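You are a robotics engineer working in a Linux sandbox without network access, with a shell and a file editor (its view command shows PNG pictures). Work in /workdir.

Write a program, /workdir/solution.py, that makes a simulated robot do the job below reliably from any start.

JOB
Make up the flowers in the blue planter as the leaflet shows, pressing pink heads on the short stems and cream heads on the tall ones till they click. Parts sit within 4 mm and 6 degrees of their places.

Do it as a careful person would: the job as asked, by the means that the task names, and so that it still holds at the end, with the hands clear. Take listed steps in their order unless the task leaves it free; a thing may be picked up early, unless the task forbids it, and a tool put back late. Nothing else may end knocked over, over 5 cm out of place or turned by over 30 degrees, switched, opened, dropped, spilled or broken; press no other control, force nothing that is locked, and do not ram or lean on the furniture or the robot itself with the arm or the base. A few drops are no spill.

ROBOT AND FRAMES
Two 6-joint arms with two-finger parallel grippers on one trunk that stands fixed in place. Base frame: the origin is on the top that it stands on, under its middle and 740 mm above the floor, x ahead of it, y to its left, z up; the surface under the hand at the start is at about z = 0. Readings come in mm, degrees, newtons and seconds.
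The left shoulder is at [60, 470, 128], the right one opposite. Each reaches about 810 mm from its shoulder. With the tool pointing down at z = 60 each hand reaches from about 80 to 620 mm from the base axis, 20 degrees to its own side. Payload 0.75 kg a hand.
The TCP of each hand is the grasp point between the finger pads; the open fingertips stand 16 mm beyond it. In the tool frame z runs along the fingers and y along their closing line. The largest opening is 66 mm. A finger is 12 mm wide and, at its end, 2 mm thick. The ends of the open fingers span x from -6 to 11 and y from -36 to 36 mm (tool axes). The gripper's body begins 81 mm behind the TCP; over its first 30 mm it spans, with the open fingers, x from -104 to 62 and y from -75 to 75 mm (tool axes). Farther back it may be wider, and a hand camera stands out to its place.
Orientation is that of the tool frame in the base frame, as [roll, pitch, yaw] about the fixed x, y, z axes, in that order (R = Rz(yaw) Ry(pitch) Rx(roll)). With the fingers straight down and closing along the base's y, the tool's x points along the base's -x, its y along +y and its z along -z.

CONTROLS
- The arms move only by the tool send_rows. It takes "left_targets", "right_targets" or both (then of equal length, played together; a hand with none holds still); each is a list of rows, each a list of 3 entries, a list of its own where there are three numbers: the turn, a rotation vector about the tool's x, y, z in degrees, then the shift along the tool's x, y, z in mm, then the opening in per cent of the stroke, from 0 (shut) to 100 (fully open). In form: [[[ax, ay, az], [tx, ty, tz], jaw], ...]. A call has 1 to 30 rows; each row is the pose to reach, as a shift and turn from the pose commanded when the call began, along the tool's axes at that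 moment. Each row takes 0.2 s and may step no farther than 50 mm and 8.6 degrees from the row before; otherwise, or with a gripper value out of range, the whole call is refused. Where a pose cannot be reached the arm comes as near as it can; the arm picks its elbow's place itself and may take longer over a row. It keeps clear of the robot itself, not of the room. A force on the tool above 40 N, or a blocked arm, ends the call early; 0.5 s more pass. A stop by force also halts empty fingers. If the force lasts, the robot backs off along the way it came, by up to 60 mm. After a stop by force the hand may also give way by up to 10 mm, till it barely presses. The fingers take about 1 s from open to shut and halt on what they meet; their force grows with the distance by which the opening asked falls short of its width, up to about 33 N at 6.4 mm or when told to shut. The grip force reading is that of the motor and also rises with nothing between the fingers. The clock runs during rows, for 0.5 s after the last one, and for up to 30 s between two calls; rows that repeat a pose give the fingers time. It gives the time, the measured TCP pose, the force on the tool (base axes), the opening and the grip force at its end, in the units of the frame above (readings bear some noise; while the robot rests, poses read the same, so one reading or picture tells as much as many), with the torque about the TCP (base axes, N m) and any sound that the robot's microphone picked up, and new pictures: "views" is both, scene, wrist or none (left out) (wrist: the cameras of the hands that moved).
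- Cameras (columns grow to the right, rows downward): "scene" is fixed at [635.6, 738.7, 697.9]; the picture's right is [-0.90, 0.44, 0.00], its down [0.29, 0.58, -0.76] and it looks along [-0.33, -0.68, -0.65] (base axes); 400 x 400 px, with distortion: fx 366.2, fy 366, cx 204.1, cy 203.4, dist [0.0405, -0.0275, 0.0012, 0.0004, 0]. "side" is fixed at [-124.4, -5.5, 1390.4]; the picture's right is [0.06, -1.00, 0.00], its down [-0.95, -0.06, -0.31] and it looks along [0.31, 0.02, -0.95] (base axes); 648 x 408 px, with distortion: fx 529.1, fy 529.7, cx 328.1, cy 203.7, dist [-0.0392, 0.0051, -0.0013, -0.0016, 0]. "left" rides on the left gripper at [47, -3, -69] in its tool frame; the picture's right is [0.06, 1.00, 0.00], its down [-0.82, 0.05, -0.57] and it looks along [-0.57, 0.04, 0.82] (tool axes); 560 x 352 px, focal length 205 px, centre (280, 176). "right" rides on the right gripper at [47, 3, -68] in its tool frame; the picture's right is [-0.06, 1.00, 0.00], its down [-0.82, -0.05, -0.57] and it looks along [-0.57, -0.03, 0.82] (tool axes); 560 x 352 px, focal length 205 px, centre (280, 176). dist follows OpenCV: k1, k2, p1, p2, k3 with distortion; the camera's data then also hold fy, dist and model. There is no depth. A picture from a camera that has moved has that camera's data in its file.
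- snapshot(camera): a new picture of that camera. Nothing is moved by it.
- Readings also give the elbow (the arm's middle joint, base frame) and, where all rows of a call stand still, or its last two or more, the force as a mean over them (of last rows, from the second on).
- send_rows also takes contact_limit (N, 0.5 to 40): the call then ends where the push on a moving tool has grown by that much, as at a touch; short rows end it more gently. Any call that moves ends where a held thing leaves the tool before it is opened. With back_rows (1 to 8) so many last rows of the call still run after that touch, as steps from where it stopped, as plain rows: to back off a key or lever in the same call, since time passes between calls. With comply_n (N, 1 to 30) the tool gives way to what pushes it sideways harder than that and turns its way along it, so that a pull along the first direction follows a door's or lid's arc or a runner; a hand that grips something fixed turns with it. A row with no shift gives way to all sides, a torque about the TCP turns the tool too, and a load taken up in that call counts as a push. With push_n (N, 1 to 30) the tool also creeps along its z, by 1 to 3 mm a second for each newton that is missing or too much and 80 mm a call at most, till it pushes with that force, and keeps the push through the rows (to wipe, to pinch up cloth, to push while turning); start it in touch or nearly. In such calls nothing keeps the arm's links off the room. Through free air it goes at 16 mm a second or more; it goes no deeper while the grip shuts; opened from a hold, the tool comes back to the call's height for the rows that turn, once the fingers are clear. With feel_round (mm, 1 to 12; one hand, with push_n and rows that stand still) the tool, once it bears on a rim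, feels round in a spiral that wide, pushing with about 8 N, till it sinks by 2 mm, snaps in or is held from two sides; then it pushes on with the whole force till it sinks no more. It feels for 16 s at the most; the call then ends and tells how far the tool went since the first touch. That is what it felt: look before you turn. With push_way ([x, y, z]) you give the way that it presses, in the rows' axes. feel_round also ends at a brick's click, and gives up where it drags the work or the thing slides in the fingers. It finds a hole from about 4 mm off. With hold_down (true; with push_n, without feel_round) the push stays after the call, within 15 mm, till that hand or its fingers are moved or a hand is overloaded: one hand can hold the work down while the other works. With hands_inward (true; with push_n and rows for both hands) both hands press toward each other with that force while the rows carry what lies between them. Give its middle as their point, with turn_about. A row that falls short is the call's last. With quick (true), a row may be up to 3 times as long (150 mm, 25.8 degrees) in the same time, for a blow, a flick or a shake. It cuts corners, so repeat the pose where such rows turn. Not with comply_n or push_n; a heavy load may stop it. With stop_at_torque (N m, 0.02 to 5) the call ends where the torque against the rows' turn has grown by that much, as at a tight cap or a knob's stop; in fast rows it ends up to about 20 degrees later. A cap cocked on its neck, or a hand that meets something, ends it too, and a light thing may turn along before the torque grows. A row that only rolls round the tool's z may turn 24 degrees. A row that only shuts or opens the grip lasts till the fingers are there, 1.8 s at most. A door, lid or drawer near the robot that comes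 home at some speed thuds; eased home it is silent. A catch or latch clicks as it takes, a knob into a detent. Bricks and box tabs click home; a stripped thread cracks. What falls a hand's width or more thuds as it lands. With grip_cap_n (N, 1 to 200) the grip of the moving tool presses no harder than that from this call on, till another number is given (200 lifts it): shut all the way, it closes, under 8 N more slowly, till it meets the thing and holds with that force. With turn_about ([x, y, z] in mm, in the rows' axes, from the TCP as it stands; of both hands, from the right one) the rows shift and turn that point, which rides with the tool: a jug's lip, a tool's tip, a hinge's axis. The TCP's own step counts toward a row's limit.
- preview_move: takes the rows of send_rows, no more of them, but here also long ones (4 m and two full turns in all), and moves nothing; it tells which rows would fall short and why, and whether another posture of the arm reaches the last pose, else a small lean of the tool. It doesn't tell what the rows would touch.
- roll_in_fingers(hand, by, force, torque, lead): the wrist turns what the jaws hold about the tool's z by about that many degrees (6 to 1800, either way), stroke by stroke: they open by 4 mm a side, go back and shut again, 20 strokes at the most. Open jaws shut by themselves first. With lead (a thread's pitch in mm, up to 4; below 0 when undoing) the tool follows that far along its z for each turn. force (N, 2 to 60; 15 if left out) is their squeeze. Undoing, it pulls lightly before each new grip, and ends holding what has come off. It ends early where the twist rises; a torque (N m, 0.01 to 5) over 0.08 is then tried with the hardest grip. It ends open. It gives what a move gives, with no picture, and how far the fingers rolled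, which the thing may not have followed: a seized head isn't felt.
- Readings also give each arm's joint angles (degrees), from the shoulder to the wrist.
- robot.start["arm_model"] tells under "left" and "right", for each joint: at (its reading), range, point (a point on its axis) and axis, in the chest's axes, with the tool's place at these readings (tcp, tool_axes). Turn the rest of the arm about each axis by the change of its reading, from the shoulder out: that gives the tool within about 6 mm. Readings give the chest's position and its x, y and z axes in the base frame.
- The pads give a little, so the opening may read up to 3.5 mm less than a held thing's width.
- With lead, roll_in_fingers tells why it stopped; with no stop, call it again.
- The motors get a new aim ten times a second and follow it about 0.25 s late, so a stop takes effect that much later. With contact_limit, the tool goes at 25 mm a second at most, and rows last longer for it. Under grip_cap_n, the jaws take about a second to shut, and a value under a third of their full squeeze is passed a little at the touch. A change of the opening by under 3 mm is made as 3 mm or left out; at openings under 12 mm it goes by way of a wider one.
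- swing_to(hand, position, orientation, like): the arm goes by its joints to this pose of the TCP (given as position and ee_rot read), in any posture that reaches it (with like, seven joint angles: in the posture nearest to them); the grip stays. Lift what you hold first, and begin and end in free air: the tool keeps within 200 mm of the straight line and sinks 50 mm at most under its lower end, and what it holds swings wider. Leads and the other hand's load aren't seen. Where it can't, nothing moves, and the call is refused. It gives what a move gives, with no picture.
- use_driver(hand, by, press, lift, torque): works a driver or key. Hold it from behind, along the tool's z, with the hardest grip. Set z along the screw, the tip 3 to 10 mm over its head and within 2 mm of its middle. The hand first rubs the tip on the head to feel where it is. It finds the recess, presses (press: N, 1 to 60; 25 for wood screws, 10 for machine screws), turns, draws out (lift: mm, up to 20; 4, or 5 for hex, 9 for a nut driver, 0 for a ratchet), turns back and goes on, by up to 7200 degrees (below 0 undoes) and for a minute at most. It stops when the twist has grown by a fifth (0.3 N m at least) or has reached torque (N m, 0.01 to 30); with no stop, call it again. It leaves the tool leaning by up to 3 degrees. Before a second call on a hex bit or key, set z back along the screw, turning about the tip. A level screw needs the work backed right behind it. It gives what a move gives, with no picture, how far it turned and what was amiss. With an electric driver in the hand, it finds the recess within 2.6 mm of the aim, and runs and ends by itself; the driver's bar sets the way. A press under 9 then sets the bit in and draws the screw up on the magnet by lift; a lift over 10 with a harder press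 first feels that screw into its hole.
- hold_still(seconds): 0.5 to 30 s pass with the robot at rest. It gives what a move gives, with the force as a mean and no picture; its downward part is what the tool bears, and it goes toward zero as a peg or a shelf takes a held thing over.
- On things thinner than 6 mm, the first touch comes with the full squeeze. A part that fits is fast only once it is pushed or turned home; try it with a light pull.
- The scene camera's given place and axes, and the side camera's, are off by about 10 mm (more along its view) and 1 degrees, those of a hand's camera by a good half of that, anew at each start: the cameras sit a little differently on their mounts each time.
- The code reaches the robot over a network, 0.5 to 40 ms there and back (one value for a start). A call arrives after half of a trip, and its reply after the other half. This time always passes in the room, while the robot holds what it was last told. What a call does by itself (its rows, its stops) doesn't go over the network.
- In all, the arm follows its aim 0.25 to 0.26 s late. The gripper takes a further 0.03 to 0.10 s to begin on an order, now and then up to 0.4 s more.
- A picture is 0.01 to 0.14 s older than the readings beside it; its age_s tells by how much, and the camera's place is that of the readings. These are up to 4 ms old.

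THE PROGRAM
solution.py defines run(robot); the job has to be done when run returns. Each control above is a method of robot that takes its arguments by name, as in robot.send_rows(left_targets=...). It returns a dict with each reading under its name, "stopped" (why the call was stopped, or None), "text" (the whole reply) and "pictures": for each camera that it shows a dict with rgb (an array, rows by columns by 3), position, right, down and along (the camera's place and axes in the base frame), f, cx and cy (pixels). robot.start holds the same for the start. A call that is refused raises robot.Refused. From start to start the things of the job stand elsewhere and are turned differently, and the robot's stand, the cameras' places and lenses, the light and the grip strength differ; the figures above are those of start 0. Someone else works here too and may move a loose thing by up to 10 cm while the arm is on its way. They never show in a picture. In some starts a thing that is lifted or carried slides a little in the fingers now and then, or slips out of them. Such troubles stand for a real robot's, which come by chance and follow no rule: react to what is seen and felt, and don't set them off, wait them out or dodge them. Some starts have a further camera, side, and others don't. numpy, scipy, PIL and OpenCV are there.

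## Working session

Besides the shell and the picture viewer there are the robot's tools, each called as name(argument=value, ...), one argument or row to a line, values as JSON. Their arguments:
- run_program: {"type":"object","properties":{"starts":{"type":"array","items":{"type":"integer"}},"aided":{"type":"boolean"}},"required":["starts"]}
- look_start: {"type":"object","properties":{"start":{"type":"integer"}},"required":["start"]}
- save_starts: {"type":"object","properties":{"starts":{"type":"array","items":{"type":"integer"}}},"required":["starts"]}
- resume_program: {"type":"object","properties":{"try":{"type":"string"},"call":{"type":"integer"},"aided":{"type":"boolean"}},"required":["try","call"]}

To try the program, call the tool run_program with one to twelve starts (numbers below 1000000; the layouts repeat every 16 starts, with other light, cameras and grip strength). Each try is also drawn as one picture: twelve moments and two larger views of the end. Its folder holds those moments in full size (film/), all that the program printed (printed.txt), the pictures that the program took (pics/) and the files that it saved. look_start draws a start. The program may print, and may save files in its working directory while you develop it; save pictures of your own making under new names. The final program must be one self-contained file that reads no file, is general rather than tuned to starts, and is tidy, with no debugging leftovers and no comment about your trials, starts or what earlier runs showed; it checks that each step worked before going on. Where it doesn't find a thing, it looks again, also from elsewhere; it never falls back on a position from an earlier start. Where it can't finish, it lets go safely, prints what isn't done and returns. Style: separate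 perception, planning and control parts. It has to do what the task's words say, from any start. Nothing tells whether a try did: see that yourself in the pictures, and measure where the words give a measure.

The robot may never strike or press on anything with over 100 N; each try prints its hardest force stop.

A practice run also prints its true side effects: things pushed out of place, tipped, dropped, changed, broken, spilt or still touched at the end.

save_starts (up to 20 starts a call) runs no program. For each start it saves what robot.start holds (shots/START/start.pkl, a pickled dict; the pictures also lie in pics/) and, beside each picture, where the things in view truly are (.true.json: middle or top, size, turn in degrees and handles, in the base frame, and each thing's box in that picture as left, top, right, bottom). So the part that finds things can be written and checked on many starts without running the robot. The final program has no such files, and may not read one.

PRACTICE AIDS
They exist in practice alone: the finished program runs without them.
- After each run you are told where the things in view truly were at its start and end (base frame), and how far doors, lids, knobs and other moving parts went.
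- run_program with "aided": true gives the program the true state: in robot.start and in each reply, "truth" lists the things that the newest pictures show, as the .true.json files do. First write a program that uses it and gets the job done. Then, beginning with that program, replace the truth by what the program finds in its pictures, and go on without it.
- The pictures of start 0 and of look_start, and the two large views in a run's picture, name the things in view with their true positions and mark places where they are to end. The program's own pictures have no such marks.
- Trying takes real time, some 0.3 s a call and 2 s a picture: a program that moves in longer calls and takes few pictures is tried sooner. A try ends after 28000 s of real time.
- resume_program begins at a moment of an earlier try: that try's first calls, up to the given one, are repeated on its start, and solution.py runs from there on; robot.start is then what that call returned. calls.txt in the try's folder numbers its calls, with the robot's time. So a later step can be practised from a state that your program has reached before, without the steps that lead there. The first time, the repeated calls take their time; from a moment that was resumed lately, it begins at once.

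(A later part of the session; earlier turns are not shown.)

```bash
cd /workdir && cat src/i_rig.py src/j_skills.py src/k_job.py
```

```text
from h_arm import *
# ======================================================================================
# Control: both arms in the room, and looking about with their cameras
# ======================================================================================

# Postures (of the left arm) from which the cameras see all of the table, high above anything on it.
SURVEY = np.array([
    [-33, -39, 112, 15, 78, 120], [-68, -16, 92, 25, 77, 121], [-69, 3, 71, 41, 101, 97], [-32, 14, 58, -24, 87, 78],
    [4, 7, 60, 2, 97, 81], [14, -25, 97, 3, 101, 124], [35, -40, 113, -35, 89, 15], [15, -26, 109, -45, 100, -69],
    [46, -24, 108, -47, 92, -111], [98, -23, 108, -43, 101, -85], [65, -16, 102, -40, 76, -107],
    [36, -2, 86, -37, 79, -91], [-22, 25, 51, -50, 99, -78], [-23, 9, 74, -44, 82, -123],
    [-57, -24, 105, -39, 70, -106], [-96, -29, 100, 22, 94, -93], [-112, -34, 111, 40, 92, -70]]) * DEG
RAISE = np.array([0, -14, 4, 0, 0, 0]) * DEG


class Rig:
    """Both arms, and what is known of the room."""

    def __init__(self, robot):
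        self.link = Link(robot)
        self.arms = {hand: Arm(self.link, hand) for hand in SIDE}
        self.room = self.planner = None
        self.chance = np.random.default_rng(0)

    @property
    def holder(self):
        return next((arm for arm in self.arms.values() if arm.held), None)

    def other(self, arm):
        return self.arms[OTHER[arm.hand]]

    def check_hold(self, arm):
        """Raises a setback if the arm has lost what it held."""
        if arm.held:
            least, most = HELD_WIDTH[family(arm.held.kind)]
            if not least < arm.opening < most:
                lost, arm.held = Thing(arm.held.kind, arm.tool @ arm.held.frame), None
                raise Setback(f'the {lost.kind} is not in the fingers', lost.middle)

    def expect(self, arm, done, text):
        self.check_hold(arm)
        if not done:
            raise Setback(f'the {arm.hand} arm was held up {text}')

    def route(self, arm, goal):
        upright = arm.held.axis if arm.held and arm.held.kind == 'block' else None
        space = self.planner.space(arm.hand, (), self.other(arm).solids())
        return space.route(arm.q, goal, arm.opening, arm.load, upright)

    def move(self, arm, goal, corners=None):
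        """Takes an arm to a posture by a free way."""
        if np.abs(arm.q - goal).max() > 1.5 * DEG:
            corners = corners or self.route(arm, goal)
            if corners is None:
                raise Setback(f'the {arm.hand} arm has no free way')
            log('move', arm.hand, (np.array(corners) / DEG).round().astype(int).tolist())  # dev
            self.expect(arm, arm.travel(corners, 0.6 if arm.held else 0.85), 'on its way')
            log('   off', (arm.q - goal) / DEG)  # dev

    def slide(self, arm, tool, step=12.0):
        """Takes the tool to a pose on a straight line."""
        self.expect(arm, arm.go_straight(tool, step), 'on a straight move')

    def park(self, arm):
        self.move(arm, mirrored(arm.hand, PARK))

    def screens(self, skip=(), arms=()):
        """What may hide something from a camera."""
        return (self.room.TRUNK + [solid for thing in self.room.things if thing not in skip for solid in thing.solids()]
                + [solid for arm in arms for solid in arm.model.solids(arm.q, arm.opening)])

    def turn_to(self, arm, points, ranges, slopes, earlier=(), skip=()):
        """Brings a free hand to where its camera sees the points; false if there is no such place."""
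        other = self.other(arm)
        for motion in self.planner.viewpoint(arm.hand, points, self.screens(skip, [other]) + self.room.sheets,
                                             other.solids(), arm.q, ranges, slopes, earlier)[:4]:
            corners = self.route(arm, motion.postures[0])
            if corners:
                if arm.opening < FULL_OPENING - 4:
                    arm.grip(FULL_OPENING)
                self.move(arm, motion.postures[0], corners)
                log('viewpoint', arm.hand, round(motion.cost, 1), (carry(arm.tool, arm.model.mount[:3, 3]) - points.mean(0)).round())  # dev
                return True
        return False

    def sweep(self, jitter):
        """Pictures from all the survey postures, each moved at random by about so many degrees."""
        views = []
        for arm in self.arms.values():
            if not arm.held:
                arm.grip(FULL_OPENING)
                for posture in SURVEY:
                    change = self.chance.normal(size=6) * jitter * DEG * [1, 0, 0, 1, 1, 2]
                    self.expect(arm, arm.travel([mirrored(arm.hand, posture + change)]), 'while looking about')
                    views.append(arm.look())
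                self.expect(arm, arm.travel([mirrored(arm.hand, PARK)]), 'while looking about')
        return views

    def first_survey(self):
        """Calibrates the arms by the pictures of a sweep, and finds the room and the parts in them."""
        for arm in self.arms.values():
            self.expect(arm, arm.travel([arm.q + RAISE]), 'while rising')
        for arm in self.arms.values():
            self.expect(arm, arm.travel([mirrored(arm.hand, PARK)]), 'while rising')
        views = self.sweep(0)
        if not Calibration(list(self.link.models.values()), views).fit():
            views += self.sweep(3)
            if not Calibration(list(self.link.models.values()), views).fit():
                raise Setback('the cameras could not be calibrated')
        for hand, model in self.link.models.items():
            model.table_colour = measure_table_colour([view for view in views if view.hand == hand])
        self.room = Room(views)
        self.room.take_in(views, WORK_LOW, WORK_HIGH)
        self.level_on_table(views)
        self.room.mark_out()
        self.planner = Planner(self.link.models, self.room)

    def level_on_table(self, views):
        """Makes the table the level zero, going by the block, whose height is known."""
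        for block in self.room.of_kind('block'):
            height = fit_thing(block, views, 3).frame[2, 3]
            log('table at', height)  # dev
            if block.axis[2] > 0.999 and abs(height) < 8:
                for model in self.link.models.values():
                    model.footing = shifted(model.footing, -height * UP)
                for thing in self.room.things:
                    thing.frame = shifted(thing.frame, -height * UP)
                    thing.settled()

    def survey(self):
        """Looks over all of the table again."""
        for arm in self.arms.values():
            self.park(arm)
        self.room.in_hand = [arm.held.kind for arm in self.arms.values() if arm.held]
        self.room.take_in(self.sweep(3), WORK_LOW, WORK_HIGH)
        self.room.mark_out()

    def look_around(self, point, radius=150.0):
        """Looks from several sides at what lies round a point."""
        centre, views = np.r_[point[:2], 30], []
        points = centre + np.vstack([0 * UP, radius / 2 * heading(np.arange(4) * np.pi / 2)])
        for arm in self.arms.values():
            self.park(arm)
        for arm in sorted(self.arms.values(), key=lambda arm: norm(shoulder(arm.hand) - centre)):
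            for slope in (60, 40, 75, 50):
                if not arm.held and len(views) < 6 and self.turn_to(
                        arm, points, (270, 330, 400, 480), (slope, slope - 12, slope + 12), [view.eye for view in views]):
                    views.append(arm.look())
            self.park(arm)
        if len(views) < 3:
            return self.survey()
        self.room.in_hand = [arm.held.kind for arm in self.arms.values() if arm.held]
        reach = np.array([radius, radius, 1e3])
        self.room.take_in(views, np.maximum(centre - reach, WORK_LOW), np.minimum(centre + reach, WORK_HIGH))
        log('found', [(t.kind, t.middle.round(), t.axis.round(2)) for t in self.room.things if norm(t.middle - centre) < radius * 1.4 and not t.fitted])  # dev
from i_rig import *
# ======================================================================================
# Control: handling the parts
# ======================================================================================

ROD_DEPTH = 25.0


def backed(tool, by):
    return shifted(tool, -by * tool[:3, 2])


def aligned(arm, foot, base_frame):
    """The tool pose that stands the held part upright with its foot at a point; a block also lines up with its base."""
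    part = arm.tool @ arm.held.frame
    change = turn_between(part[:3, 2], UP)
    if arm.held.kind == 'block':
        change = axis_turn(2, wrap(bearing(base_frame[:3, 0]) - bearing(change @ part[:3, 0]), np.pi)) @ change
    return pose(foot, change @ part[:3, :3]) @ inverse(arm.held.frame)


class Place:
    """Where a part belongs: on a base, at a seat given in the base's frame, sunk in by a depth."""

    def __init__(self, kind, base, seat, depth):
        self.kind, self.base, self.seat, self.depth = kind, base, np.array(seat, float), depth

    @property
    def frame(self):
        return self.base.frame @ pose(self.seat - self.depth * UP)

    def goal(self):
        """A rod is let go part way in, and slides home by itself."""
        early = self.depth - ROD_DEPTH if self.base.kind == 'block' else 0
        return Goal(shifted(self.frame, early * UP) @ spins_for(self.kind), True)


class Skills:
    """Picks parts up, hands them over, puts them down and fits them; a step that fails raises a setback."""

    def __init__(self, rig):
        self.rig = rig

    @property
    def room(self):
        return self.rig.room

    def confirm(self, thing, views, reach):
        """Refines where a loose thing is; raises a setback if it isn't there."""
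        fit = fit_thing(thing, views, reach, 1.0, self.rig.screens([thing]))
        log('confirm', thing.kind, round(fit.agreement, 2), round(fit.count), fit.moved[:3], fit.moved[3:] / DEG)  # dev
        show('confirm', *[(view, fit.frame, fit) for view in views])  # dev
        if fit.agreement < LEAST_AGREEMENT:
            raise Setback(f'the {thing.kind} is not where it was', thing.middle)
        thing.frame = fit.frame
        thing.settled()

    def close_on(self, arm, thing, grasp):
        """Moves in the last bit and shuts the fingers, which centre the part between them."""
        arrived = arm.creep(np.zeros(3), grasp[:3, 3], grasp[:3, 2])
        if not arrived and (grasp[:3, 3] - arm.tool[:3, 3]) @ grasp[:3, 2] > 4:
            raise Setback(f'the fingers did not get round the {thing.kind}', thing.middle)
        part = inverse(arm.tool) @ thing.frame
        arm.grip(0)
        grip = carry(inverse(part), [PAD_MIDDLE, 0, 4]) * UP
        square = turn_between(part[:3, 1], EY * np.sign(part[1, 1])) if thing.kind == 'block' else turn_between(part[:3, 2], part[:3, 2] * [1, 0, 1])
        arm.held = Thing(thing.kind, pose(carry(part, grip) * [1, 0, 1], square @ part[:3, :3]) @ pose(-grip))
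        log('closed', arm.opening, arm.link.reply[arm.hand + '_finger_force'], arm.held.at(0), arm.held.axis)  # dev

    def pick(self, thing, motion):
        rig, arm = self.rig, self.rig.arms[motion.hand]
        rig.park(rig.other(arm))
        rig.move(arm, motion.postures[0])
        views = [arm.look()]
        self.confirm(thing, views, 7)
        arm.grip(motion.opening)
        for back in (30, 9):
            fine = motion.opening < OPENING[family(thing.kind)][0]
            motion = rig.planner.picks(arm.hand, thing, [motion.grip], fine, motion.postures[0], 8)[0]
            grasp = arm.model.tool(motion.postures[2])
            if motion.cost > WORST_COST or pose_gap(grasp, arm.tool)[1] > 35 * DEG:
                raise Setback(f'the {thing.kind} lies otherwise than it seemed')
            rig.slide(arm, backed(grasp, back), 8)
            views.append(arm.look())
            self.confirm(thing, views[-1:] if back < 20 else views, 3)
        self.close_on(arm, thing, grasp)
        self.room.things.remove(thing)
        rig.check_hold(arm)
        rig.slide(arm, shifted(arm.tool, PICK_WAY[-1][1] * UP), 8)

    def let_go(self, arm):
        """Opens the fingers and draws them back; gives the part as it was let go."""
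        part, arm.held = Thing(arm.held.kind, arm.tool @ arm.held.frame), None
        arm.grip(OPENING[family(part.kind)][1])
        self.room.things.append(part)
        return part

    def draw_back(self, arm):
        self.rig.slide(arm, backed(arm.tool, PLACE_WAY[-1][0]), 8)

    def hand_over(self, give, take):
        rig = self.rig
        giver, taker = rig.arms[give.hand], rig.arms[take.hand]
        rig.park(taker)
        rig.move(giver, give.postures[-1])
        taker.grip(take.opening)
        rig.move(taker, take.postures[0])
        views = [giver.look()]
        for back in (30, 9):
            views.append(taker.look())
            fit = find_held(giver.held, giver.hand, views, [])
            seen = Fit(SHAPES[giver.held.kind], giver.tool @ fit.frame, views[1:], [2, 2, 2, 1, 1, 1],
                       carry(take.grip.tool, [PAD_MIDDLE, 0, 4]), screens=rig.screens((), [giver])).run(4)
            log('handover', round(fit.agreement, 2), round(seen.agreement, 2), fit.moved[:3], fit.moved[3:] / DEG, seen.moved[:3])  # dev
            show('handover', (views[0], giver.tool @ fit.frame, fit), (views[-1], seen.frame, seen))  # dev
            part, giver.held.frame = Thing(giver.held.kind, seen.frame), fit.frame
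            grasp = min(part.frame @ spins_for(part.kind, 2) @ take.grip.tool, key=lambda t: pose_gap(t, taker.tool)[1])
            if seen.agreement < 0.25 or pose_gap(grasp, taker.tool)[1] > 14 * DEG:
                raise Setback(f'the {part.kind} sits otherwise in the fingers than it seemed')
            rig.slide(taker, backed(grasp, back), 8)
        self.close_on(taker, part, grasp)
        rig.check_hold(taker)
        giver.held = None
        giver.grip(give.opening)
        rig.slide(giver, backed(giver.tool, HANDOVER_WAY[0][0]), 8)
        rig.check_hold(taker)
        rig.park(giver)

    def put_down(self, motion):
        """Sets the held part down on the table."""
        rig, arm = self.rig, self.rig.arms[motion.hand]
        rig.park(rig.other(arm))
        rig.move(arm, motion.postures[0])
        down = arm.model.tool(motion.postures[2])
        rig.slide(arm, shifted(down, 12 * UP), 8)
        arm.creep(np.zeros(3), down[:3, 3] - 2 * UP, -UP, 2.0, 4.0)
        part = self.let_go(arm).settled()
        self.draw_back(arm)
        return part

    def fit(self, place, motion):
        """Brings the held part to its place and fits it there."""
        rig, arm = self.rig, self.rig.arms[motion.hand]
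        watcher = rig.other(arm)
        rig.park(watcher)
        rig.move(arm, motion.postures[0])
        enter = {'block': self.seat_block, 'head': self.press_head}.get(family(place.kind), self.insert_rod)
        for attempt in range(4):
            gauge = self.line_up(arm, watcher, place)
            if enter(arm, watcher, place, gauge, attempt):
                break
            log('missed')  # dev
            rig.slide(arm, shifted(arm.tool, (gauge.goal[2] + 25 - carry(arm.tool, gauge.foot)[2]) * UP), 6)
        else:
            raise Setback(f'the {place.kind} did not go into its place')
        part = self.let_go(arm)
        self.draw_back(arm)
        self.check_fitted(part, place, watcher, gauge)

    def line_up(self, arm, watcher, place):
        """Brings the part's foot just above its seat, watched from two sides by the other hand's camera."""
        rig, kind = self.rig, family(place.kind)
        seat = carry(place.base.frame, place.seat)
        ranges, slopes, spots = {
            'block': ((250, 300, 380, 480), (22, 32, 42), np.array([[x, 0, 5] for x in (-130, -60, 60, 130)])),
            'head': ((135, 165, 210, 280, 380), (10, 2, 20, 32), np.outer([-6, 0, 6, 14], UP)),
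        }.get(kind, ((165, 200, 260, 340, 450), (33, 24, 45), np.outer([1, 12, 30, 55], UP)))
        points, skip = seat + spots @ place.base.frame[:3, :3].T, [place.base]
        end_on = [carry(place.base.frame, 300 * EX)] if kind == 'block' else []
        if not rig.turn_to(watcher, np.vstack([points, carry(arm.tool, arm.held.at(5))]), ranges, slopes, end_on, skip):
            raise Setback(f'the place of the {place.kind} cannot be watched')
        view = watcher.look()
        held = find_held(arm.held, arm.hand, [arm.look(), view], rig.screens((), [arm]))
        log('held', round(held.agreement, 2), held.moved[:3], held.moved[3:] / DEG)  # dev
        show('held', *[(v, arm.tool @ held.frame, held) for v in held.views])  # dev
        rig.check_hold(arm)
        arm.held.frame = held.frame
        gauge = Gauge(arm.held, arm.hand, place.base, place.seat)

        def measure(picture):
            if not gauge.add(picture, rig.screens(skip, [arm])) or norm(gauge.goal - seat) > 10:
                raise Setback(f'the {place.base.kind} is not where it was', seat)

        measure(view)
        upright = aligned(arm, gauge.goal + 14 * UP, gauge.base_frame)
        if pose_gap(upright, arm.tool)[1] > 12 * DEG:
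            raise Setback(f'the {place.kind} has swivelled in the fingers')
        rig.slide(arm, shifted(upright, 10 * UP), 8)
        rig.slide(arm, upright, 5)
        if kind == 'head':
            measure(watcher.look())
        if rig.turn_to(watcher, points, ranges, slopes, [view.eye], skip):
            measure(watcher.look())
        rig.slide(arm, aligned(arm, gauge.goal + 10 * UP, gauge.base_frame), 4)
        return gauge

    @staticmethod
    def depth(arm, gauge):
        return gauge.goal[2] - carry(arm.tool, gauge.foot)[2]

    def seat_block(self, arm, watcher, place, gauge, attempt):
        if not arm.creep(gauge.foot, gauge.goal - 9 * UP, -UP, 2.5, 8.0) and self.depth(arm, gauge) < 6:
            log('feeling at', self.depth(arm, gauge))  # dev
            arm.push_down(5, feel_round=4 + attempt)
        if self.depth(arm, gauge) > 6:
            foot = carry(arm.tool, gauge.foot)
            arm.creep(gauge.foot, foot - (place.depth + 3 - self.depth(arm, gauge)) * UP, -UP, 4.0, 8.0)
        log('block depth', self.depth(arm, gauge))  # dev
        self.rig.check_hold(arm)
        return self.depth(arm, gauge) > place.depth - 4

    def insert_rod(self, arm, watcher, place, gauge, attempt):
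        if not arm.creep(gauge.foot, gauge.goal - 5 * UP, -UP, 2.5, 4.0):
            log('feeling at', self.depth(arm, gauge))  # dev
            arm.push_down(5, feel_round=4)
        self.rig.check_hold(arm)
        if self.depth(arm, gauge) < 4:
            return False
        foot = carry(arm.tool, gauge.foot)
        arm.creep(gauge.foot, foot - (ROD_DEPTH - self.depth(arm, gauge)) * UP, -UP, 5.0, 9.0)
        log('rod depth', self.depth(arm, gauge))  # dev
        self.rig.check_hold(arm)
        return self.depth(arm, gauge) > ROD_DEPTH - 5

    def press_head(self, arm, watcher, place, gauge, attempt):
        arm.creep(gauge.foot, gauge.goal + 4.5 * UP, -UP, 2.0)
        if not gauge.add(watcher.look(), self.rig.screens([place.base], [arm])) or gauge.surprise > 1.5:
            return False
        free, clicks = arm.force[2], self.rig.link.clicks
        arm.creep(gauge.foot, gauge.goal - 2.5 * UP, -UP, 1.2, 4.0)
        for _ in range(14):
            push, depth = arm.force[2] - free, self.depth(arm, gauge)
            log('      press', round(push, 1), round(depth, 1))  # dev
            if self.rig.link.clicks > clicks or push > 9 and depth < 2 or arm.force[2] > 36 or arm.aim is None:
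                break
            arm.lean(-4 * UP)
        self.rig.check_hold(arm)
        entered = self.rig.link.clicks > clicks or self.depth(arm, gauge) > 4
        arm.take_up_aim()
        return entered

    def check_fitted(self, part, place, watcher, gauge):
        """Looks whether the part sits in its place."""
        part.frame = place.frame if part.kind != 'block' else laid_level(place.frame, pose(place.frame[:3, 3], part.frame[:3, :3]))
        view = watcher.look()
        screens = self.rig.screens([part], [self.rig.other(watcher)])
        fit = Fit(SHAPES[part.kind], shifted(part.frame, gauge.goal - carry(place.base.frame, place.seat)), [view],
                  [2, 2, 5, 1, 1, 1], screens=screens).run(5)
        log('fitted', part.kind, round(fit.agreement, 2), round(fit.count), fit.moved[:3], fit.moved[3:] / DEG)  # dev
        show('fitted', (view, fit.frame, fit))  # dev
        part.fitted = True
        place.part = part
from j_skills import *
# ======================================================================================
# The job, in the leaflet's order
# ======================================================================================

STEPS = (('block', [None]), ('sprig', [0, 2, 4, 6]), ('short stem', [1, 3, 5]), ('pink head', [1, 3, 5]),
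         ('tall stem', [7, 8, 9, 10]), ('cream head', [7, 8, 9, 10]))
MOST_SETBACKS = 7


class Job:
    def __init__(self, robot):
        self.rig = Rig(robot)
        self.skills = Skills(self.rig)
        self.done = {}

    def place_of(self, kind, hole):
        """Where a part belongs; None if what it goes into or onto is not there."""
        if kind == 'block':
            planters = self.rig.room.of_kind('planter')
            return Place(kind, planters[0], 42 * UP, 42 - PLANTER_FLOOR) if planters else None
        if 'head' in kind:
            stem = self.done.get(('short stem' if kind == 'pink head' else 'tall stem', hole))
            return stem and Place(kind, stem, LENGTH[stem.kind] * UP, PEG_LENGTH)
        block = self.done.get(('block', None))
        return block and Place(kind, block, HOLES[hole] + BLOCK_SIZE[2] * UP, BLOCK_SIZE[2])

    def loose(self, kind):
        return [thing for thing in self.rig.room.of_kind(kind) if not thing.fitted]

    def in_the_way(self, place):
        """Loose parts that lie on the planter, or on the block that is to go into it."""
        room = self.rig.room
        boxes = [Solid(box.frame @ pose(LENGTH[box.kind] * UP), [*size[:2] / 2, 14]) for box, size in
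                 [(place.base, PLANTER_SIZE - 6)] + [(block, BLOCK_SIZE - 6) for block in self.loose('block')]]
        boxes += [Solid(place.base.frame @ pose(25 * UP), BLOCK_SIZE / 2)]
        return [thing for thing in room.things if thing.kind not in ('planter', 'block')
                and (clearance(boxes, thing.balls()[:, :3], 30) - thing.balls()[:, 3]).min() < 0]

    def choose(self, things, goal):
        """The thing that gets to the goal best, and how."""
        planner, options = self.rig.planner, []
        picks = {thing: planner.all_picks(thing) for thing in things}
        for plan in (planner.transfer, planner.best_transfer):
            if goal or plan != planner.transfer:
                options += [(thing, plan(thing, goal, picks[thing])) for thing in things if picks[thing]]
            options = [option for option in options if option[1]]
            if any(transfer.cost < GOOD_COST + 3 for _, transfer in options):
                break
        return min(options, key=lambda option: option[1].cost, default=(None, None))

    def advance(self, place):
        """Takes the next step toward filling a place; gives the part once it is fitted."""
        rig, skills = self.rig, self.skills
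        arm = rig.holder
        if arm is None:
            blocking = self.in_the_way(place) if place.kind == 'block' else []
            things = blocking or self.loose(place.kind)
            if not things:
                rig.survey()
                raise Setback(f'no loose {place.kind} was in sight')
            thing, transfer = self.choose(things, None if blocking else place.goal())
            if thing is None:
                raise Setback(f'no way to take a {things[0].kind} was found', things[rig.chance.integers(len(things))].middle)
            log('PICK', thing.kind, thing.middle.round(), transfer.pick.hand, round(transfer.pick.cost, 1), round(transfer.cost, 1), 'handover' * bool(transfer.handover), 'relay' * (not transfer.goal.fitted))  # dev
            return skills.pick(thing, transfer.pick)
        held = arm.held
        holding = Motion(arm.hand, Grip(held.kind, inverse(held.frame)), arm.opening, None, 0.0)
        transfer = rig.planner.best_transfer(held, place.goal() if held.kind == place.kind else None, [holding])
        if transfer is None:
            raise Setback(f'no way to go on with the {held.kind} was found')
        log('HOLD', held.kind, arm.hand, round(transfer.cost, 1), 'handover' * bool(transfer.handover), 'relay' * (not transfer.goal.fitted))  # dev
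        if transfer.handover:
            return skills.hand_over(*transfer.handover)
        if not transfer.goal.fitted:
            skills.put_down(transfer.place)
            return None
        skills.fit(place, transfer.place)
        return place.part

    def recover(self, setback):
        """Gets the hands clear after a setback, and looks again at where it happened."""
        rig = self.rig
        for arm in rig.arms.values():
            if not arm.held and arm.opening < 15:
                arm.grip(25)
        if setback.where is not None:
            rig.look_around(setback.where)

    def fill(self, kind, hole):
        """Fits one part, trying again after setbacks."""
        setbacks, trouble = 0, None
        for _ in range(4 * MOST_SETBACKS):
            try:
                if trouble:
                    setback, trouble = trouble, None
                    self.recover(setback)
                place = self.place_of(kind, hole)
                part = place and self.advance(place)
                if part or not place:
                    return part
            except Setback as setback:
                print(f'{kind}: {setback}')
                log('SETBACK', setback)  # dev
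                setbacks, trouble = setbacks + 1, setback
                if setbacks >= MOST_SETBACKS:
                    break
        return None

    def run(self):
        if self.rig.room is None:
            self.rig.first_survey()
        for kind, holes in STEPS:
            for hole in holes:
                if (kind, hole) not in self.done:
                    log('STEP', kind, hole, job=self)  # dev
                    self.done[kind, hole] = self.fill(kind, hole)
        for arm in self.rig.arms.values():
            self.rig.park(arm)


def run(robot):
    Job(robot).run()
```

```bash
cd /workdir && cat dev/build.py dev/devlog.py dev/ed.py dev/sm.sh dev/sh.py dev/pp.py dev/tools.py
```

```text
"""build.py [dev|final]: writes solution.py (dev stub or the self-contained program)"""
import sys,glob,re
mode=sys.argv[1] if len(sys.argv)>1 else 'final'
if mode=='dev':
    extra=sys.argv[2] if len(sys.argv)>2 else ''
    open('/workdir/solution.py','w').write("import os,sys; os.environ['OMP_NUM_THREADS']='1'; sys.path[:0]=['/workdir/src','/workdir/dev']\nimport devlog\ndef run(robot): devlog.main(robot"+(', '+extra if extra else '')+")\n")
else:
    parts=[]
    for f in sorted(glob.glob('/workdir/src/[a-z]_*.py')):
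        L=[l for l in open(f).read().split('\n') if not re.match(r'from [a-z]_\w+ import \*',l) and not l.endswith('# dev')]
        parts.append('\n'.join(L).strip('\n'))
    head=open('/workdir/src/header.txt').read()
    out=head+'\n\n\n'.join(parts)+'\n'
    open('/workdir/final.py','w').write(out)
    if mode=='final': open('/workdir/solution.py','w').write(out)
    print(len(out.split('\n')),'lines; longest',max(map(len,out.split('\n'))))
"""development logging: out.txt, overlay pictures, checkpoints"""
import pickle,time,os,sys
import numpy as np
S=dict(f=None,calls=0,clock=0,n=0,stop=None,show=True,robot=None)
class Stop(BaseException): pass
def fmt(a):
    if isinstance(a,np.ndarray): return np.array2string(a,precision=1 if np.abs(a).max(initial=0)>1.01 else 2,suppress_small=True,max_line_width=200,separator=' ')
    if isinstance(a,(float,np.floating)): return f'{a:.2f}'.rstrip('0').rstrip('.')
    if isinstance(a,(list,tuple)): return '['+' '.join(map(fmt,a))+']'
    return str(a)
def log(*a,job=None):
    if S['f'] is None: return
    print(S['calls'],*map(fmt,a),*([f"t={S['clock']:.0f} cpu={time.process_time():.0f}"] if job else []),file=S['f'],flush=True)
    if job:
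        r=job.rig.link.robot; job.rig.link.robot=None; rep=job.rig.link.reply; job.rig.link.reply={k:v for k,v in rep.items() if k!='pictures'}
        pickle.dump(job,open(f"job{S['calls']}.pkl",'wb')); job.rig.link.robot=r; job.rig.link.reply=rep
        if S['stop'] and S['stop'](a): raise Stop()
def show(tag,*items):
    if S['f'] is None or not S['show']: return
    import cv2
    from d_fit import outline,find_edges,carry
    from mont import mont
    ims=[]
    for v,frame,fit in items:
        o=list(outline(v,frame,fit.shape,fit.above,fit.screens))
        c=np.vstack([px for _,_,px,_ in o]) if o else np.array([[0,0],[559,351]])
        m=(c.min(0)+c.max(0))/2; r=max(np.ptp(c,axis=0).max()/2+12,35)
        lo=np.clip(m-r,0,[550,342]).astype(int); hi=np.clip(m+r,lo+8,[560,352]).astype(int); zoom=330/max(hi-lo)
        im=cv2.resize(np.clip(v.rgb[lo[1]:hi[1],lo[0]:hi[0]]*(170/v.model.table_colour),0,255).astype(np.uint8),None,fx=zoom,fy=zoom,interpolation=cv2.INTER_CUBIC)
        for piece,P,px,n in o:
            mm,w=find_edges(v,piece.colour,px,n,1.5)
            for p,ww in zip(px,w): cv2.circle(im,tuple(((p-lo+.5)*zoom).astype(int)),1,(255,255,0) if ww>.5 else (255,0,0),-1)
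        im=cv2.copyMakeBorder(im,0,max(0,330-im.shape[0]),0,max(0,330-im.shape[1]),0)[:330,:330].copy()
        cv2.putText(im,f"{S['calls']} {tag} {v.hand[0]} {fit.agreement:.2f}",(3,14),0,.5,(0,255,255)); ims.append(im)
    S['n']+=1
    cv2.imwrite(f"s_{S['calls']:04d}_{S['n']:03d}_{tag}.jpg",np.hstack(ims)[...,::-1])
SKIP=('stops so far','stopped in','left_','right_','chest','text','truth','pictures','clock','arm_model')
class Rec:
    def __init__(s,robot,calls=0):
        s.r=robot; s.start=robot.start; s.Refused=robot.Refused; S['f']=open('out.txt','w'); S['calls']=calls; s.g=open('log.pkl','wb'); s.keep('start',{},robot.start)
    def keep(s,name,k,r):
        import cv2
        d=dict(r); d['pictures']={h:dict(p,rgb=cv2.imencode('.png',p['rgb'])[1]) for h,p in (r.get('pictures') or {}).items() if h in('left','right')}
        pickle.dump((S['calls'],name,k,d),s.g); s.g.flush()
    def __getattr__(s,name):
        def f(**k):
            r=getattr(s.r,name)(**k); S['calls']+=1; S['clock']=r.get('clock',S['clock']); s.keep(name,k,r)
            ex={k:v for k,v in r.items() if not k.startswith(SKIP) and 'allow' not in k and v}
            if ex: log('   !',name,ex)
            return r
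        return f
def final(job):
    from a_geom import inverse,carry,pose,axis_turn,DEG,norm
    from b_parts import HOLES
    r=job.rig.link.robot.snapshot(camera='scene'); T=r.get('truth')
    if not T: return
    T=T['things'] if isinstance(T,dict) else T
    pl=[a for a in T if 'planter' in a['name']]
    if not pl: return
    F=inverse(pose(pl[0]['centre'],axis_turn(2,pl[0]['yaw']*DEG))); H=np.vstack([HOLES,-HOLES]); bad=[]
    for a in T:
        n=a['name']; p=carry(F,np.array(a['centre'],float))
        if 'planter' in n: continue
        z={'block':11,'sprig':47,'short':53,'tall':76.5,'pink':130,'cream':177}[next(k for k in('block','sprig','short','tall','pink','cream',' ') if k in n)] if any(k in n for k in('block','sprig','short','tall','pink','cream')) else None
        if z is None: continue
        e=norm(p[:2]) if 'block' in n else norm(H[:,:2]-p[:2]).min()
        bad.append(f"{n.split()[0] if 'flower' in n else n.split()[-1]}:{e:.0f},{p[2]-z:.0f},{a['tilt']:.0f}"+'!!'*bool(e>3.5 or abs(p[2]-z)>2 or a['tilt']>5))
    log('TRUTH',' '.join(bad))
def main(robot,resume=None,stop=None,patch=None):
    import k_job,traceback
    S['stop']=stop
    if resume:
        job=pickle.load(open(f'/workdir/runs/{resume[0]}/job{resume[1]}.pkl','rb')); job.rig.link.robot=Rec(robot,resume[1]); job.rig.link.reply={**job.rig.link.reply,**robot.start}
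    else: job=k_job.Job(Rec(robot))
    if patch: patch(job)
    try: job.run(); log('END',job=job); final(job)
    except Stop: pass
    except Exception: log('CRASH',traceback.format_exc()); raise
def sub(f,*pairs):
    f='/workdir/src/'+f; s=open(f).read()
    for a,b in zip(pairs[::2],pairs[1::2]):
        assert a in s,(f,a[:70]); s=s.replace(a,b)
    open(f,'w').write(s)
def cut(f,a,b,new=''):
    f='/workdir/src/'+f; s=open(f).read(); i=s.index(a); j=s.index(b,i) if b else len(s)
    open(f,'w').write(s[:i]+new+s[j:])
#!/bin/bash
# summary of runs: sm.sh 028
for d in /workdir/runs/$1_start*; do echo "== $(basename $d) $(tail -1 $d/calls.txt 2>/dev/null)"; grep -E "SETBACK|CRASH|Error|missed|feeling|TRUTH|END|handover$|handover |relay|! .*(stopped|reach)" $d/out.txt | grep -v "^[0-9]* handover [0-9]\|PICK" | cut -c1-${2:-170}; done
import sys,glob,cv2,numpy as np
from mont import mont
run=sys.argv[1]; lo,hi=int(sys.argv[2]),int(sys.argv[3]); tags=sys.argv[4].split(',') if len(sys.argv)>4 and sys.argv[4]!='all' else None
ims=[]
for f in sorted(glob.glob(f'/workdir/runs/{run}/s_*.jpg')):
    p=f.split('/')[-1][:-4].split('_')
    if lo<=int(p[1])<=hi and (not tags or p[3] in tags):
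        im=cv2.imread(f); ims+=[im[:,k:k+330] for k in range(0,im.shape[1],330)]
sc=float(sys.argv[5]) if len(sys.argv)>5 else .75
mont(ims,'/workdir/v/a.png',min(len(ims),int(1500/(330*sc))),sc,bgr=True); print(len(ims))
"""pp.py RUN call call ... : the program's pictures at these calls (a-b = all in range) -> v/a.png"""
from tools import *
run=sys.argv[1]; want=[]
for a in sys.argv[2:]:
    want+=list(range(int(a.split('-')[0]),int(a.split('-')[-1])+1))
S=stream(run,min(want),max(want)); ims=[]
for c in want:
    for h,p in S.get(c,(0,0,{'pictures':{}}))[2]['pictures'].items():
        im=p['rgb'].copy(); cv2.putText(im,f'{c} {h}',(3,14),0,.5,(255,255,0)); ims.append(im)
mont(ims,'/workdir/v/a.png',min(len(ims),3),1.0 if len(ims)<=4 else .9); print(len(ims))
import sys,pickle,time,json,glob; sys.path.insert(0,'/workdir/src'); sys.path.insert(0,'/workdir/dev')
import importlib,os
for _m in sorted(os.listdir('/workdir/src')):
    if _m.endswith('.py'): exec(f'from {_m[:-3]} import *')
from mont import mont
np.set_printoptions(linewidth=200,suppress=True,precision=2)
def old_views(run,E=None,tag=''):
    L=pickle.load(open(f'/workdir/runs/{run}/log.pkl','rb')); E=E or {h:ArmModel(h,L[0]) for h in SIDE}; V=[]
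    for l in L[1:]:
        for h,p in l.get('pictures',{}).items():
            if h in SIDE and l['tag'].startswith(tag):
                v=View(E,h,l); v.l=l; v.tag=l['tag']; V.append(v)
    return E,V
def open_mask0(v):
    dark=(cv2.blur(v.rgb.max(2),(3,3))<70).astype(np.uint8); dark[:120]=0
    dark=cv2.morphologyEx(dark,cv2.MORPH_OPEN,np.ones((5,5),np.uint8))
    return cv2.dilate(dark,np.ones((3,3),np.uint8))==0
def ortho(v,origin,ex,ey,w,h,res=0.25):
    """picture resampled on a plane: origin at the centre, ex right, ey up"""
    a=(np.arange(int(w/res))+.5)*res-w/2;b=h/2-(np.arange(int(h/res))+.5)*res
    P=np.array(origin,float)+a[None,:,None]*np.array(ex,float)+b[:,None,None]*np.array(ey,float)
    uv,d=v.project(P); uv[d<1]=-9
    return cv2.remap(v.rgb,uv[...,0].astype(np.float32),uv[...,1].astype(np.float32),cv2.INTER_CUBIC)
def grid(im,w,h,res,step=10,x0=0,y0=0):
    im=im.copy();o=im.copy()
    for x in np.arange(np.ceil((x0-w/2)/step)*step,x0+w/2,step):
        c=int(round((x-x0+w/2)/res-.5));cv2.line(o,(c,0),(c,im.shape[0]),(255,255,255),1);cv2.putText(im,'%d'%x,(c+1,im.shape[0]-3),0,.35,(255,255,0),1)
    for y in np.arange(np.ceil((y0-h/2)/step)*step,y0+h/2,step):
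        c=int(round((h/2-(y-y0))/res-.5));cv2.line(o,(0,c),(im.shape[1],c),(255,255,255),1);cv2.putText(im,'%d'%y,(1,c-2),0,.35,(255,255,0),1)
    return cv2.addWeighted(im,.7,o,.3,0)
def survey_run(s): return f'01{5 if s<8 else 6}_start{s}'
def all_truth(L):
    T={}
    for l in L:
        t=l.get('truth') or []
        for a in (t['things'] if isinstance(t,dict) else t): T[(a['name'],tuple(a['centre']))]=a
    return list(T.values())
def true_axis(a): return np.sin(a['tilt']*DEG)*heading((a['yaw']-90)*DEG)+np.cos(a['tilt']*DEG)*UP
def load_survey(s):
    E,P=pickle.load(open(f'/workdir/runs/{survey_run(s)}/cal.pkl','rb'))
    L=pickle.load(open(f'/workdir/runs/{survey_run(s)}/log.pkl','rb'))
    V=old_views(survey_run(s),E,'survey')[1]
    for h in SIDE: E[h].table_colour=measure_table_colour([v for v in V if v.hand==h])
    return E,V,all_truth(L[:20]),P
def level_warp(v,im,z,res=2,x0=-120,x1=860,y0=-720,y1=720):
    xs=np.arange(x1,x0,-res);ys=np.arange(y1,y0,-res)
    P=np.stack(np.broadcast_arrays(xs[:,None],ys[None],z),-1); uv,d=v.project(P); uv[d<1]=-9
    return cv2.remap(im,uv[...,0].astype(np.float32),uv[...,1].astype(np.float32),cv2.INTER_LINEAR,borderValue=[np.nan]*4)

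def overlay(v,frame,shape,zoom=5,pad=10,size=None,edges=True):
    o=list(outline(v,frame,shape)); 
    c=v.project(carry(frame,np.vstack([p.corners for p in shape])))[0]
    lo=np.clip(c.min(0)-pad,0,[550,342]).astype(int); hi=np.clip(c.max(0)+pad,lo+8,[560,352]).astype(int)
    if size: zoom=size/max(hi-lo)
    im=np.clip(v.rgb[lo[1]:hi[1],lo[0]:hi[0]]*(170/v.model.table_colour),0,255).astype(np.uint8)
    im=cv2.resize(im,None,fx=zoom,fy=zoom,interpolation=cv2.INTER_CUBIC)
    for piece,P,px,n in o:
        m,w=find_edges(v,piece.colour,px,n,1.5)
        for p,nn,mm,ww in zip(px,n,m,w):
            cv2.circle(im,tuple(((p-lo+.5)*zoom).astype(int)),1,(255,255,0) if ww>.5 else (255,0,0),-1)
    return im
def true_frame(a,O=np.zeros(3)):
    c=np.array(a['centre'])+O; n=a['name']
    if 'planter' in n or 'block' in n: return pose(c-UP*a['size'][2]/2,axis_turn(2,a['yaw']*DEG))
    ax=true_axis(a); return upright_frame(c-ax*a['size'][2]/2,ax)
def kind_of(a):
    n=a['name']
    for k,w in (('planter','planter'),('block','block'),('sprig','sprig'),('short stem','short'),('tall stem','tall'),('pink head','pink'),('cream head','cream')):
        if w in n: return k

def stream(run,lo=0,hi=10**9):
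    """{call: (name,args,reply)} with decoded pictures"""
    out={}
    with open(f'/workdir/runs/{run}/log.pkl','rb') as f:
        while True:
            try: c,n,k,d=pickle.load(f)
            except EOFError: break
            if c>hi: break
            if c>=lo:
                d['pictures']={h:dict(p,rgb=cv2.imdecode(p['rgb'],1)) for h,p in d['pictures'].items()}
                out[c]=(n,k,d)
    return out
def load_job(run,call=None):
    js=sorted(int(f.split('job')[-1][:-4]) for f in glob.glob(f'/workdir/runs/{run}/job*.pkl'))
    c=max([j for j in js if call is None or j<=call] or js[:1])
    return pickle.load(open(f'/workdir/runs/{run}/job{c}.pkl','rb'))
def set_reply(job,S,call):
    rep=dict(job.rig.link.reply)
    for c in sorted(S):
        if c<=call: rep.update(S[c][2])
    job.rig.link.reply=rep
def truths(d,word=''):
    t=d.get('truth') or []
    return [a for a in (t['things'] if isinstance(t,dict) else t) if word in a['name']]
```

```bash
cd /workdir && cat dev/t31.py dev/t32.py dev/t28.py dev/t29.py; ls -la /tmp/held_cases.pkl; dev/sm.sh 028 150 | head -90
```

```text
"""collect gauge cases of a run: (kind, held frame, hand, views) -> /tmp/held_cases.pkl"""
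from tools import *
import re
cases=[]
for run in sys.argv[1:]:
    lines=[l.split() for l in open(f'/workdir/runs/{run}/out.txt')]
    S=stream(run); job=load_job(run); M=job.rig.link.models
    cur=None
    for l in lines:
        if not l or not l[0].isdigit(): continue
        c=int(l[0]); t=' '.join(l)
        if l[1]=='PICK': kind=' '.join(l[2:4]) if l[2] not in('sprig','block') else l[2]
        if l[1]=='HOLD': hand='left' if 'left' in l else 'right'
        if l[1]=='closed':
            a=[np.array(x.split(),float) for x in re.findall(r'\[([^\]]*)\]',t)]
            frame=upright_frame(a[0],unit(a[1]))
        if l[1]=='held':
            V=[]
            for cc in (c,c-1):
                set_reply(job,S,cc); h=list(S[cc][2]['pictures'])[0]; V.append(View(M,h,job.rig.link.reply))
            cur=dict(run=run,call=c,kind=kind,hand=hand,frame=frame,views=V,later=[],truth=truths(S[c][2])); cases.append(cur)
        if l[1]=='gauge' and c>cur['call']:
            set_reply(job,S,c); cur['later'].append(View(M,OTHER[hand],job.rig.link.reply))
pickle.dump(cases,open('/tmp/held_cases.pkl','wb')); print(len(cases))
from tools import *
import devlog
for run,c,kind,hole in (('028_start0',258,'sprig',6),('028_start9',354,'sprig',6)):
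    job=load_job(run,c); rig=job.rig; S=stream(run,c,c+1); set_reply(job,S,c+1)
    place=job.place_of(kind,hole); thing,tr=job.choose(job.loose(kind),place.goal()); arm=rig.arms[tr.pick.hand]
    print(run,thing.middle,tr.pick.cost,(arm.q/DEG).round(),(tr.pick.postures[0]/DEG).round(),arm.opening,tr.pick.opening)
    sp=rig.planner.space(arm.hand,(),rig.other(arm).solids())
    for q in (arm.q,tr.pick.postures[0]):
        cen,h,s=sp.gaps(q,arm.opening); print(' hard',h.argmin(),h.min().round(1),cen[h.argmin()].round(),' soft',s.argmin(),s.min().round(1),cen[s.argmin()].round(),arm.model.tool(q)[:3,3].round(),arm.model.tool(q)[:3,2].round(2))
    t=time.time(); print(rig.route(arm,tr.pick.postures[0]),time.time()-t)
    print('park->goal',sp.route(mirrored(arm.hand,PARK),tr.pick.postures[0],arm.opening))
    print('start->park',sp.route(arm.q,mirrored(arm.hand,PARK),arm.opening))
print(FINGER_BALLS,HAND_BALLS,ARM_BALLS)
from tools import *
import e_find
ims=[]
for s in map(int,sys.argv[1:]):
    E,V,T,P=load_survey(s); t=time.process_time()
    R=Room(V); t1=time.process_time(); ev=Evidence(V)
    R.things=[b for k in('planter','block') if (b:=find_box(ev,k,WORK_LOW,WORK_HIGH))]+find_small_parts(ev,WORK_LOW,WORK_HIGH,R.may_hold_part); c0=R.covered.copy(); R.mark_out()
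    print(s,round(t1-t,1),round(time.process_time()-t1,1),[len(R.of_kind(k)) for k in SHAPES])
    pickle.dump((E,R,T),open(f'/workdir/dev/rooms/room{s}.pkl','wb'))
    im=np.zeros(PLAN.shape,np.uint8); im[c0]=50; im[R.covered]=120; im[R.unknown.apart<0]+=np.uint8([0,0,80]); f=lambda p:((p[...,:2]-PLAN[0,0,:2])/CELL)[...,::-1].astype(np.int32)
    for a in R.sheets: cv2.polylines(im,[cv2.convexHull(f(carry(a.frame,a.half*np.array(list(itertools.product((-1,1),repeat=3))))))],True,(255,255,255))
    for a in R.things: cv2.polylines(im,[cv2.convexHull(f(a.corners))],True,{'pink head':(255,80,160),'cream head':(255,255,120),'planter':(80,140,255),'block':(220,150,60)}.get(a.kind,(0,255,0)))
    ims.append(im[::-1,::-1][20:215,15:345])
mont(ims,'/workdir/v/a.png',4,1,sys.argv[1:])
from tools import *
def slots():
    return [('block',None)]+[('sprig',k) for k in (0,2,4,6)]+[('short stem',k) for k in (1,3,5)]+[('pink head',k) for k in (1,3,5)]+[('tall stem',k) for k in range(7,11)]+[('cream head',k) for k in range(7,11)]
for s in map(int,[a for a in sys.argv[1:] if a[0]!='-']):
    E,R,T=pickle.load(open(f'/workdir/dev/rooms/room{s}.pkl','rb')); P=Planner(E,R); placed=[]; out=[]; t0=time.process_time()
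    planter=R.of_kind('planter')[0]; block=R.of_kind('block')[0]
    for kind,k in slots():
        if kind=='block': final=planter.frame@pose([0,0,8]); rel=final
        else:
            z={'pink head':124,'cream head':171}.get(kind,0); final=block.frame@pose(HOLES[k]+z*UP); rel=shifted(final,[0,0,0 if z else 24])
        goal=Goal(rel@spins_for(kind),True); best=None; t=time.process_time()
        for th in R.of_kind(kind):
            if th in placed: continue
            tr=P.best_transfer(th,goal,P.all_picks(th)); how=tr and ('D' if tr.goal is goal else 'R')+'H'*bool(tr.handover)
            if tr and (best is None or tr.cost<best[0].cost): best=(tr,th,how)
            if best and best[0].cost<4: break
        if not best: out.append(f'{kind[:2]}:FAIL'); th=[a for a in R.of_kind(kind) if a not in placed][0]; print('   fail',kind,th.middle,th.axis)
        else:
            tr,th,how=best; a=np.degrees(np.arccos(-tr.pick.grip.tool[2,2]))
            out.append(f"{kind[:2]}:{tr.pick.hand[0]}{how.replace('D','')}{tr.cost:.0f}")
            if '-v' in sys.argv: print(kind,k,th.middle.round(),how,tr.pick.hand,'a',round(a),'cost',round(tr.pick.cost,1),round(tr.place.cost,1),round(tr.cost,1),(tr.pick.postures[2]/DEG).round(),(tr.place.postures[2]/DEG).round(),round(time.process_time()-t,1))
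        th.frame=final; placed.append(th)
    print(s,' '.join(out),'t',round(time.process_time()-t0),flush=True)
-rw-r--r-- 1 agent agent 151748346 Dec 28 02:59 /tmp/held_cases.pkl
== 028_start0 922 1513.8 s snapshot
157 feeling at 0.07
230 feeling at -8.05
231 missed
259 SETBACK the right arm has no free way
259 SETBACK the right arm has no free way
259 SETBACK the right arm has no free way
259 SETBACK the right arm has no free way
259 SETBACK the right arm has no free way
259 SETBACK the right arm has no free way
259 SETBACK the right arm has no free way
331 feeling at -0.5
332 missed
828 missed
921 END t=1514 cpu=186
922 TRUTH block:1,0,0 sprig:3,0,0 sprig:2,0,0 sprig:0,0,1 sprig:338,-43,97!! short:1,0,0 short:2,0,0 short:2,0,1 tall:1,0,1 tall:1,0,2 tall:2,0,0 tall
== 028_start3 341 621.6 s send_rows
87 SETBACK the sprig is not in the fingers
119 HOLD sprig right 6  relay
254 feeling at 2.88
262 SETBACK the sprig is not where it was
328 HOLD sprig right 5.2 handover 
341 SETBACK the sprig is not in the fingers
341 SETBACK the left arm has no free way
341 HOLD sprig right 5.8 handover 
341 SETBACK the left arm has no free way
341 HOLD sprig right 5.8 handover 
341 SETBACK the left arm has no free way
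341 HOLD sprig right 5.8 handover 
341 SETBACK the left arm has no free way
341 HOLD sprig right 5.8 handover 
341 SETBACK the left arm has no free way
341 HOLD sprig right 5.8 handover 
341 SETBACK the left arm has no free way
341 HOLD sprig right 5.6  relay
341 SETBACK the left arm has no free way
341 HOLD sprig right 5.6  relay
341 SETBACK the left arm has no free way
341 HOLD sprig right 5.6  relay
341 SETBACK the left arm has no free way
341 HOLD sprig right 5.6  relay
341 SETBACK the left arm has no free way
341 HOLD sprig right 5.6  relay
341 SETBACK the left arm has no free way
341 HOLD sprig right 5.6  relay
341 SETBACK the left arm has no free way
341 HOLD sprig right 5.6  relay
341 SETBACK the left arm has no free way
341 HOLD sprig right 5.6  relay
341 SETBACK the left arm has no free way
341 HOLD sprig right 5.6  relay
341 SETBACK the left arm has no free way
341 HOLD sprig right 5.6  relay
341 SETBACK the left arm has no free way
341 HOLD sprig right 5.6  relay
341 SETBACK the left arm has no free way
341 HOLD sprig right 5.6  relay
341 SETBACK the left arm has no free way
341 HOLD sprig right 5.6  relay
341 SETBACK the left arm has no free way
341 HOLD sprig right 5.6  relay
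341 SETBACK the left arm has no free way
341 HOLD sprig right 5.6  relay
341 SETBACK the left arm has no free way
341 HOLD sprig right 5.6  relay
341 SETBACK the left arm has no free way
341 HOLD sprig right 5.6  relay
341 SETBACK the left arm has no free way
341 HOLD sprig right 5.6  relay
341 SETBACK the left arm has no free way
341 HOLD sprig right 5.6  relay
341 SETBACK the left arm has no free way
341 HOLD sprig right 5.6  relay
341 SETBACK the left arm has no free way
341 HOLD sprig right 5.6  relay
341 SETBACK the left arm has no free way
341 HOLD sprig right 5.6  relay
341 SETBACK the left arm has no free way
341 HOLD sprig right 5.6  relay
341 SETBACK the left arm has no free way
341 HOLD sprig right 5.6  relay
341 SETBACK the left arm has no free way
341 HOLD sprig right 5.6  relay
341 SETBACK the left arm has no free way
341 HOLD sprig right 5.6  relay
341 SETBACK the left arm has no free way
341 HOLD sprig right 5.6  relay
341 SETBACK the left arm has no free way
341 HOLD sprig right 5.6  relay
341 SETBACK the left arm has no free way
```

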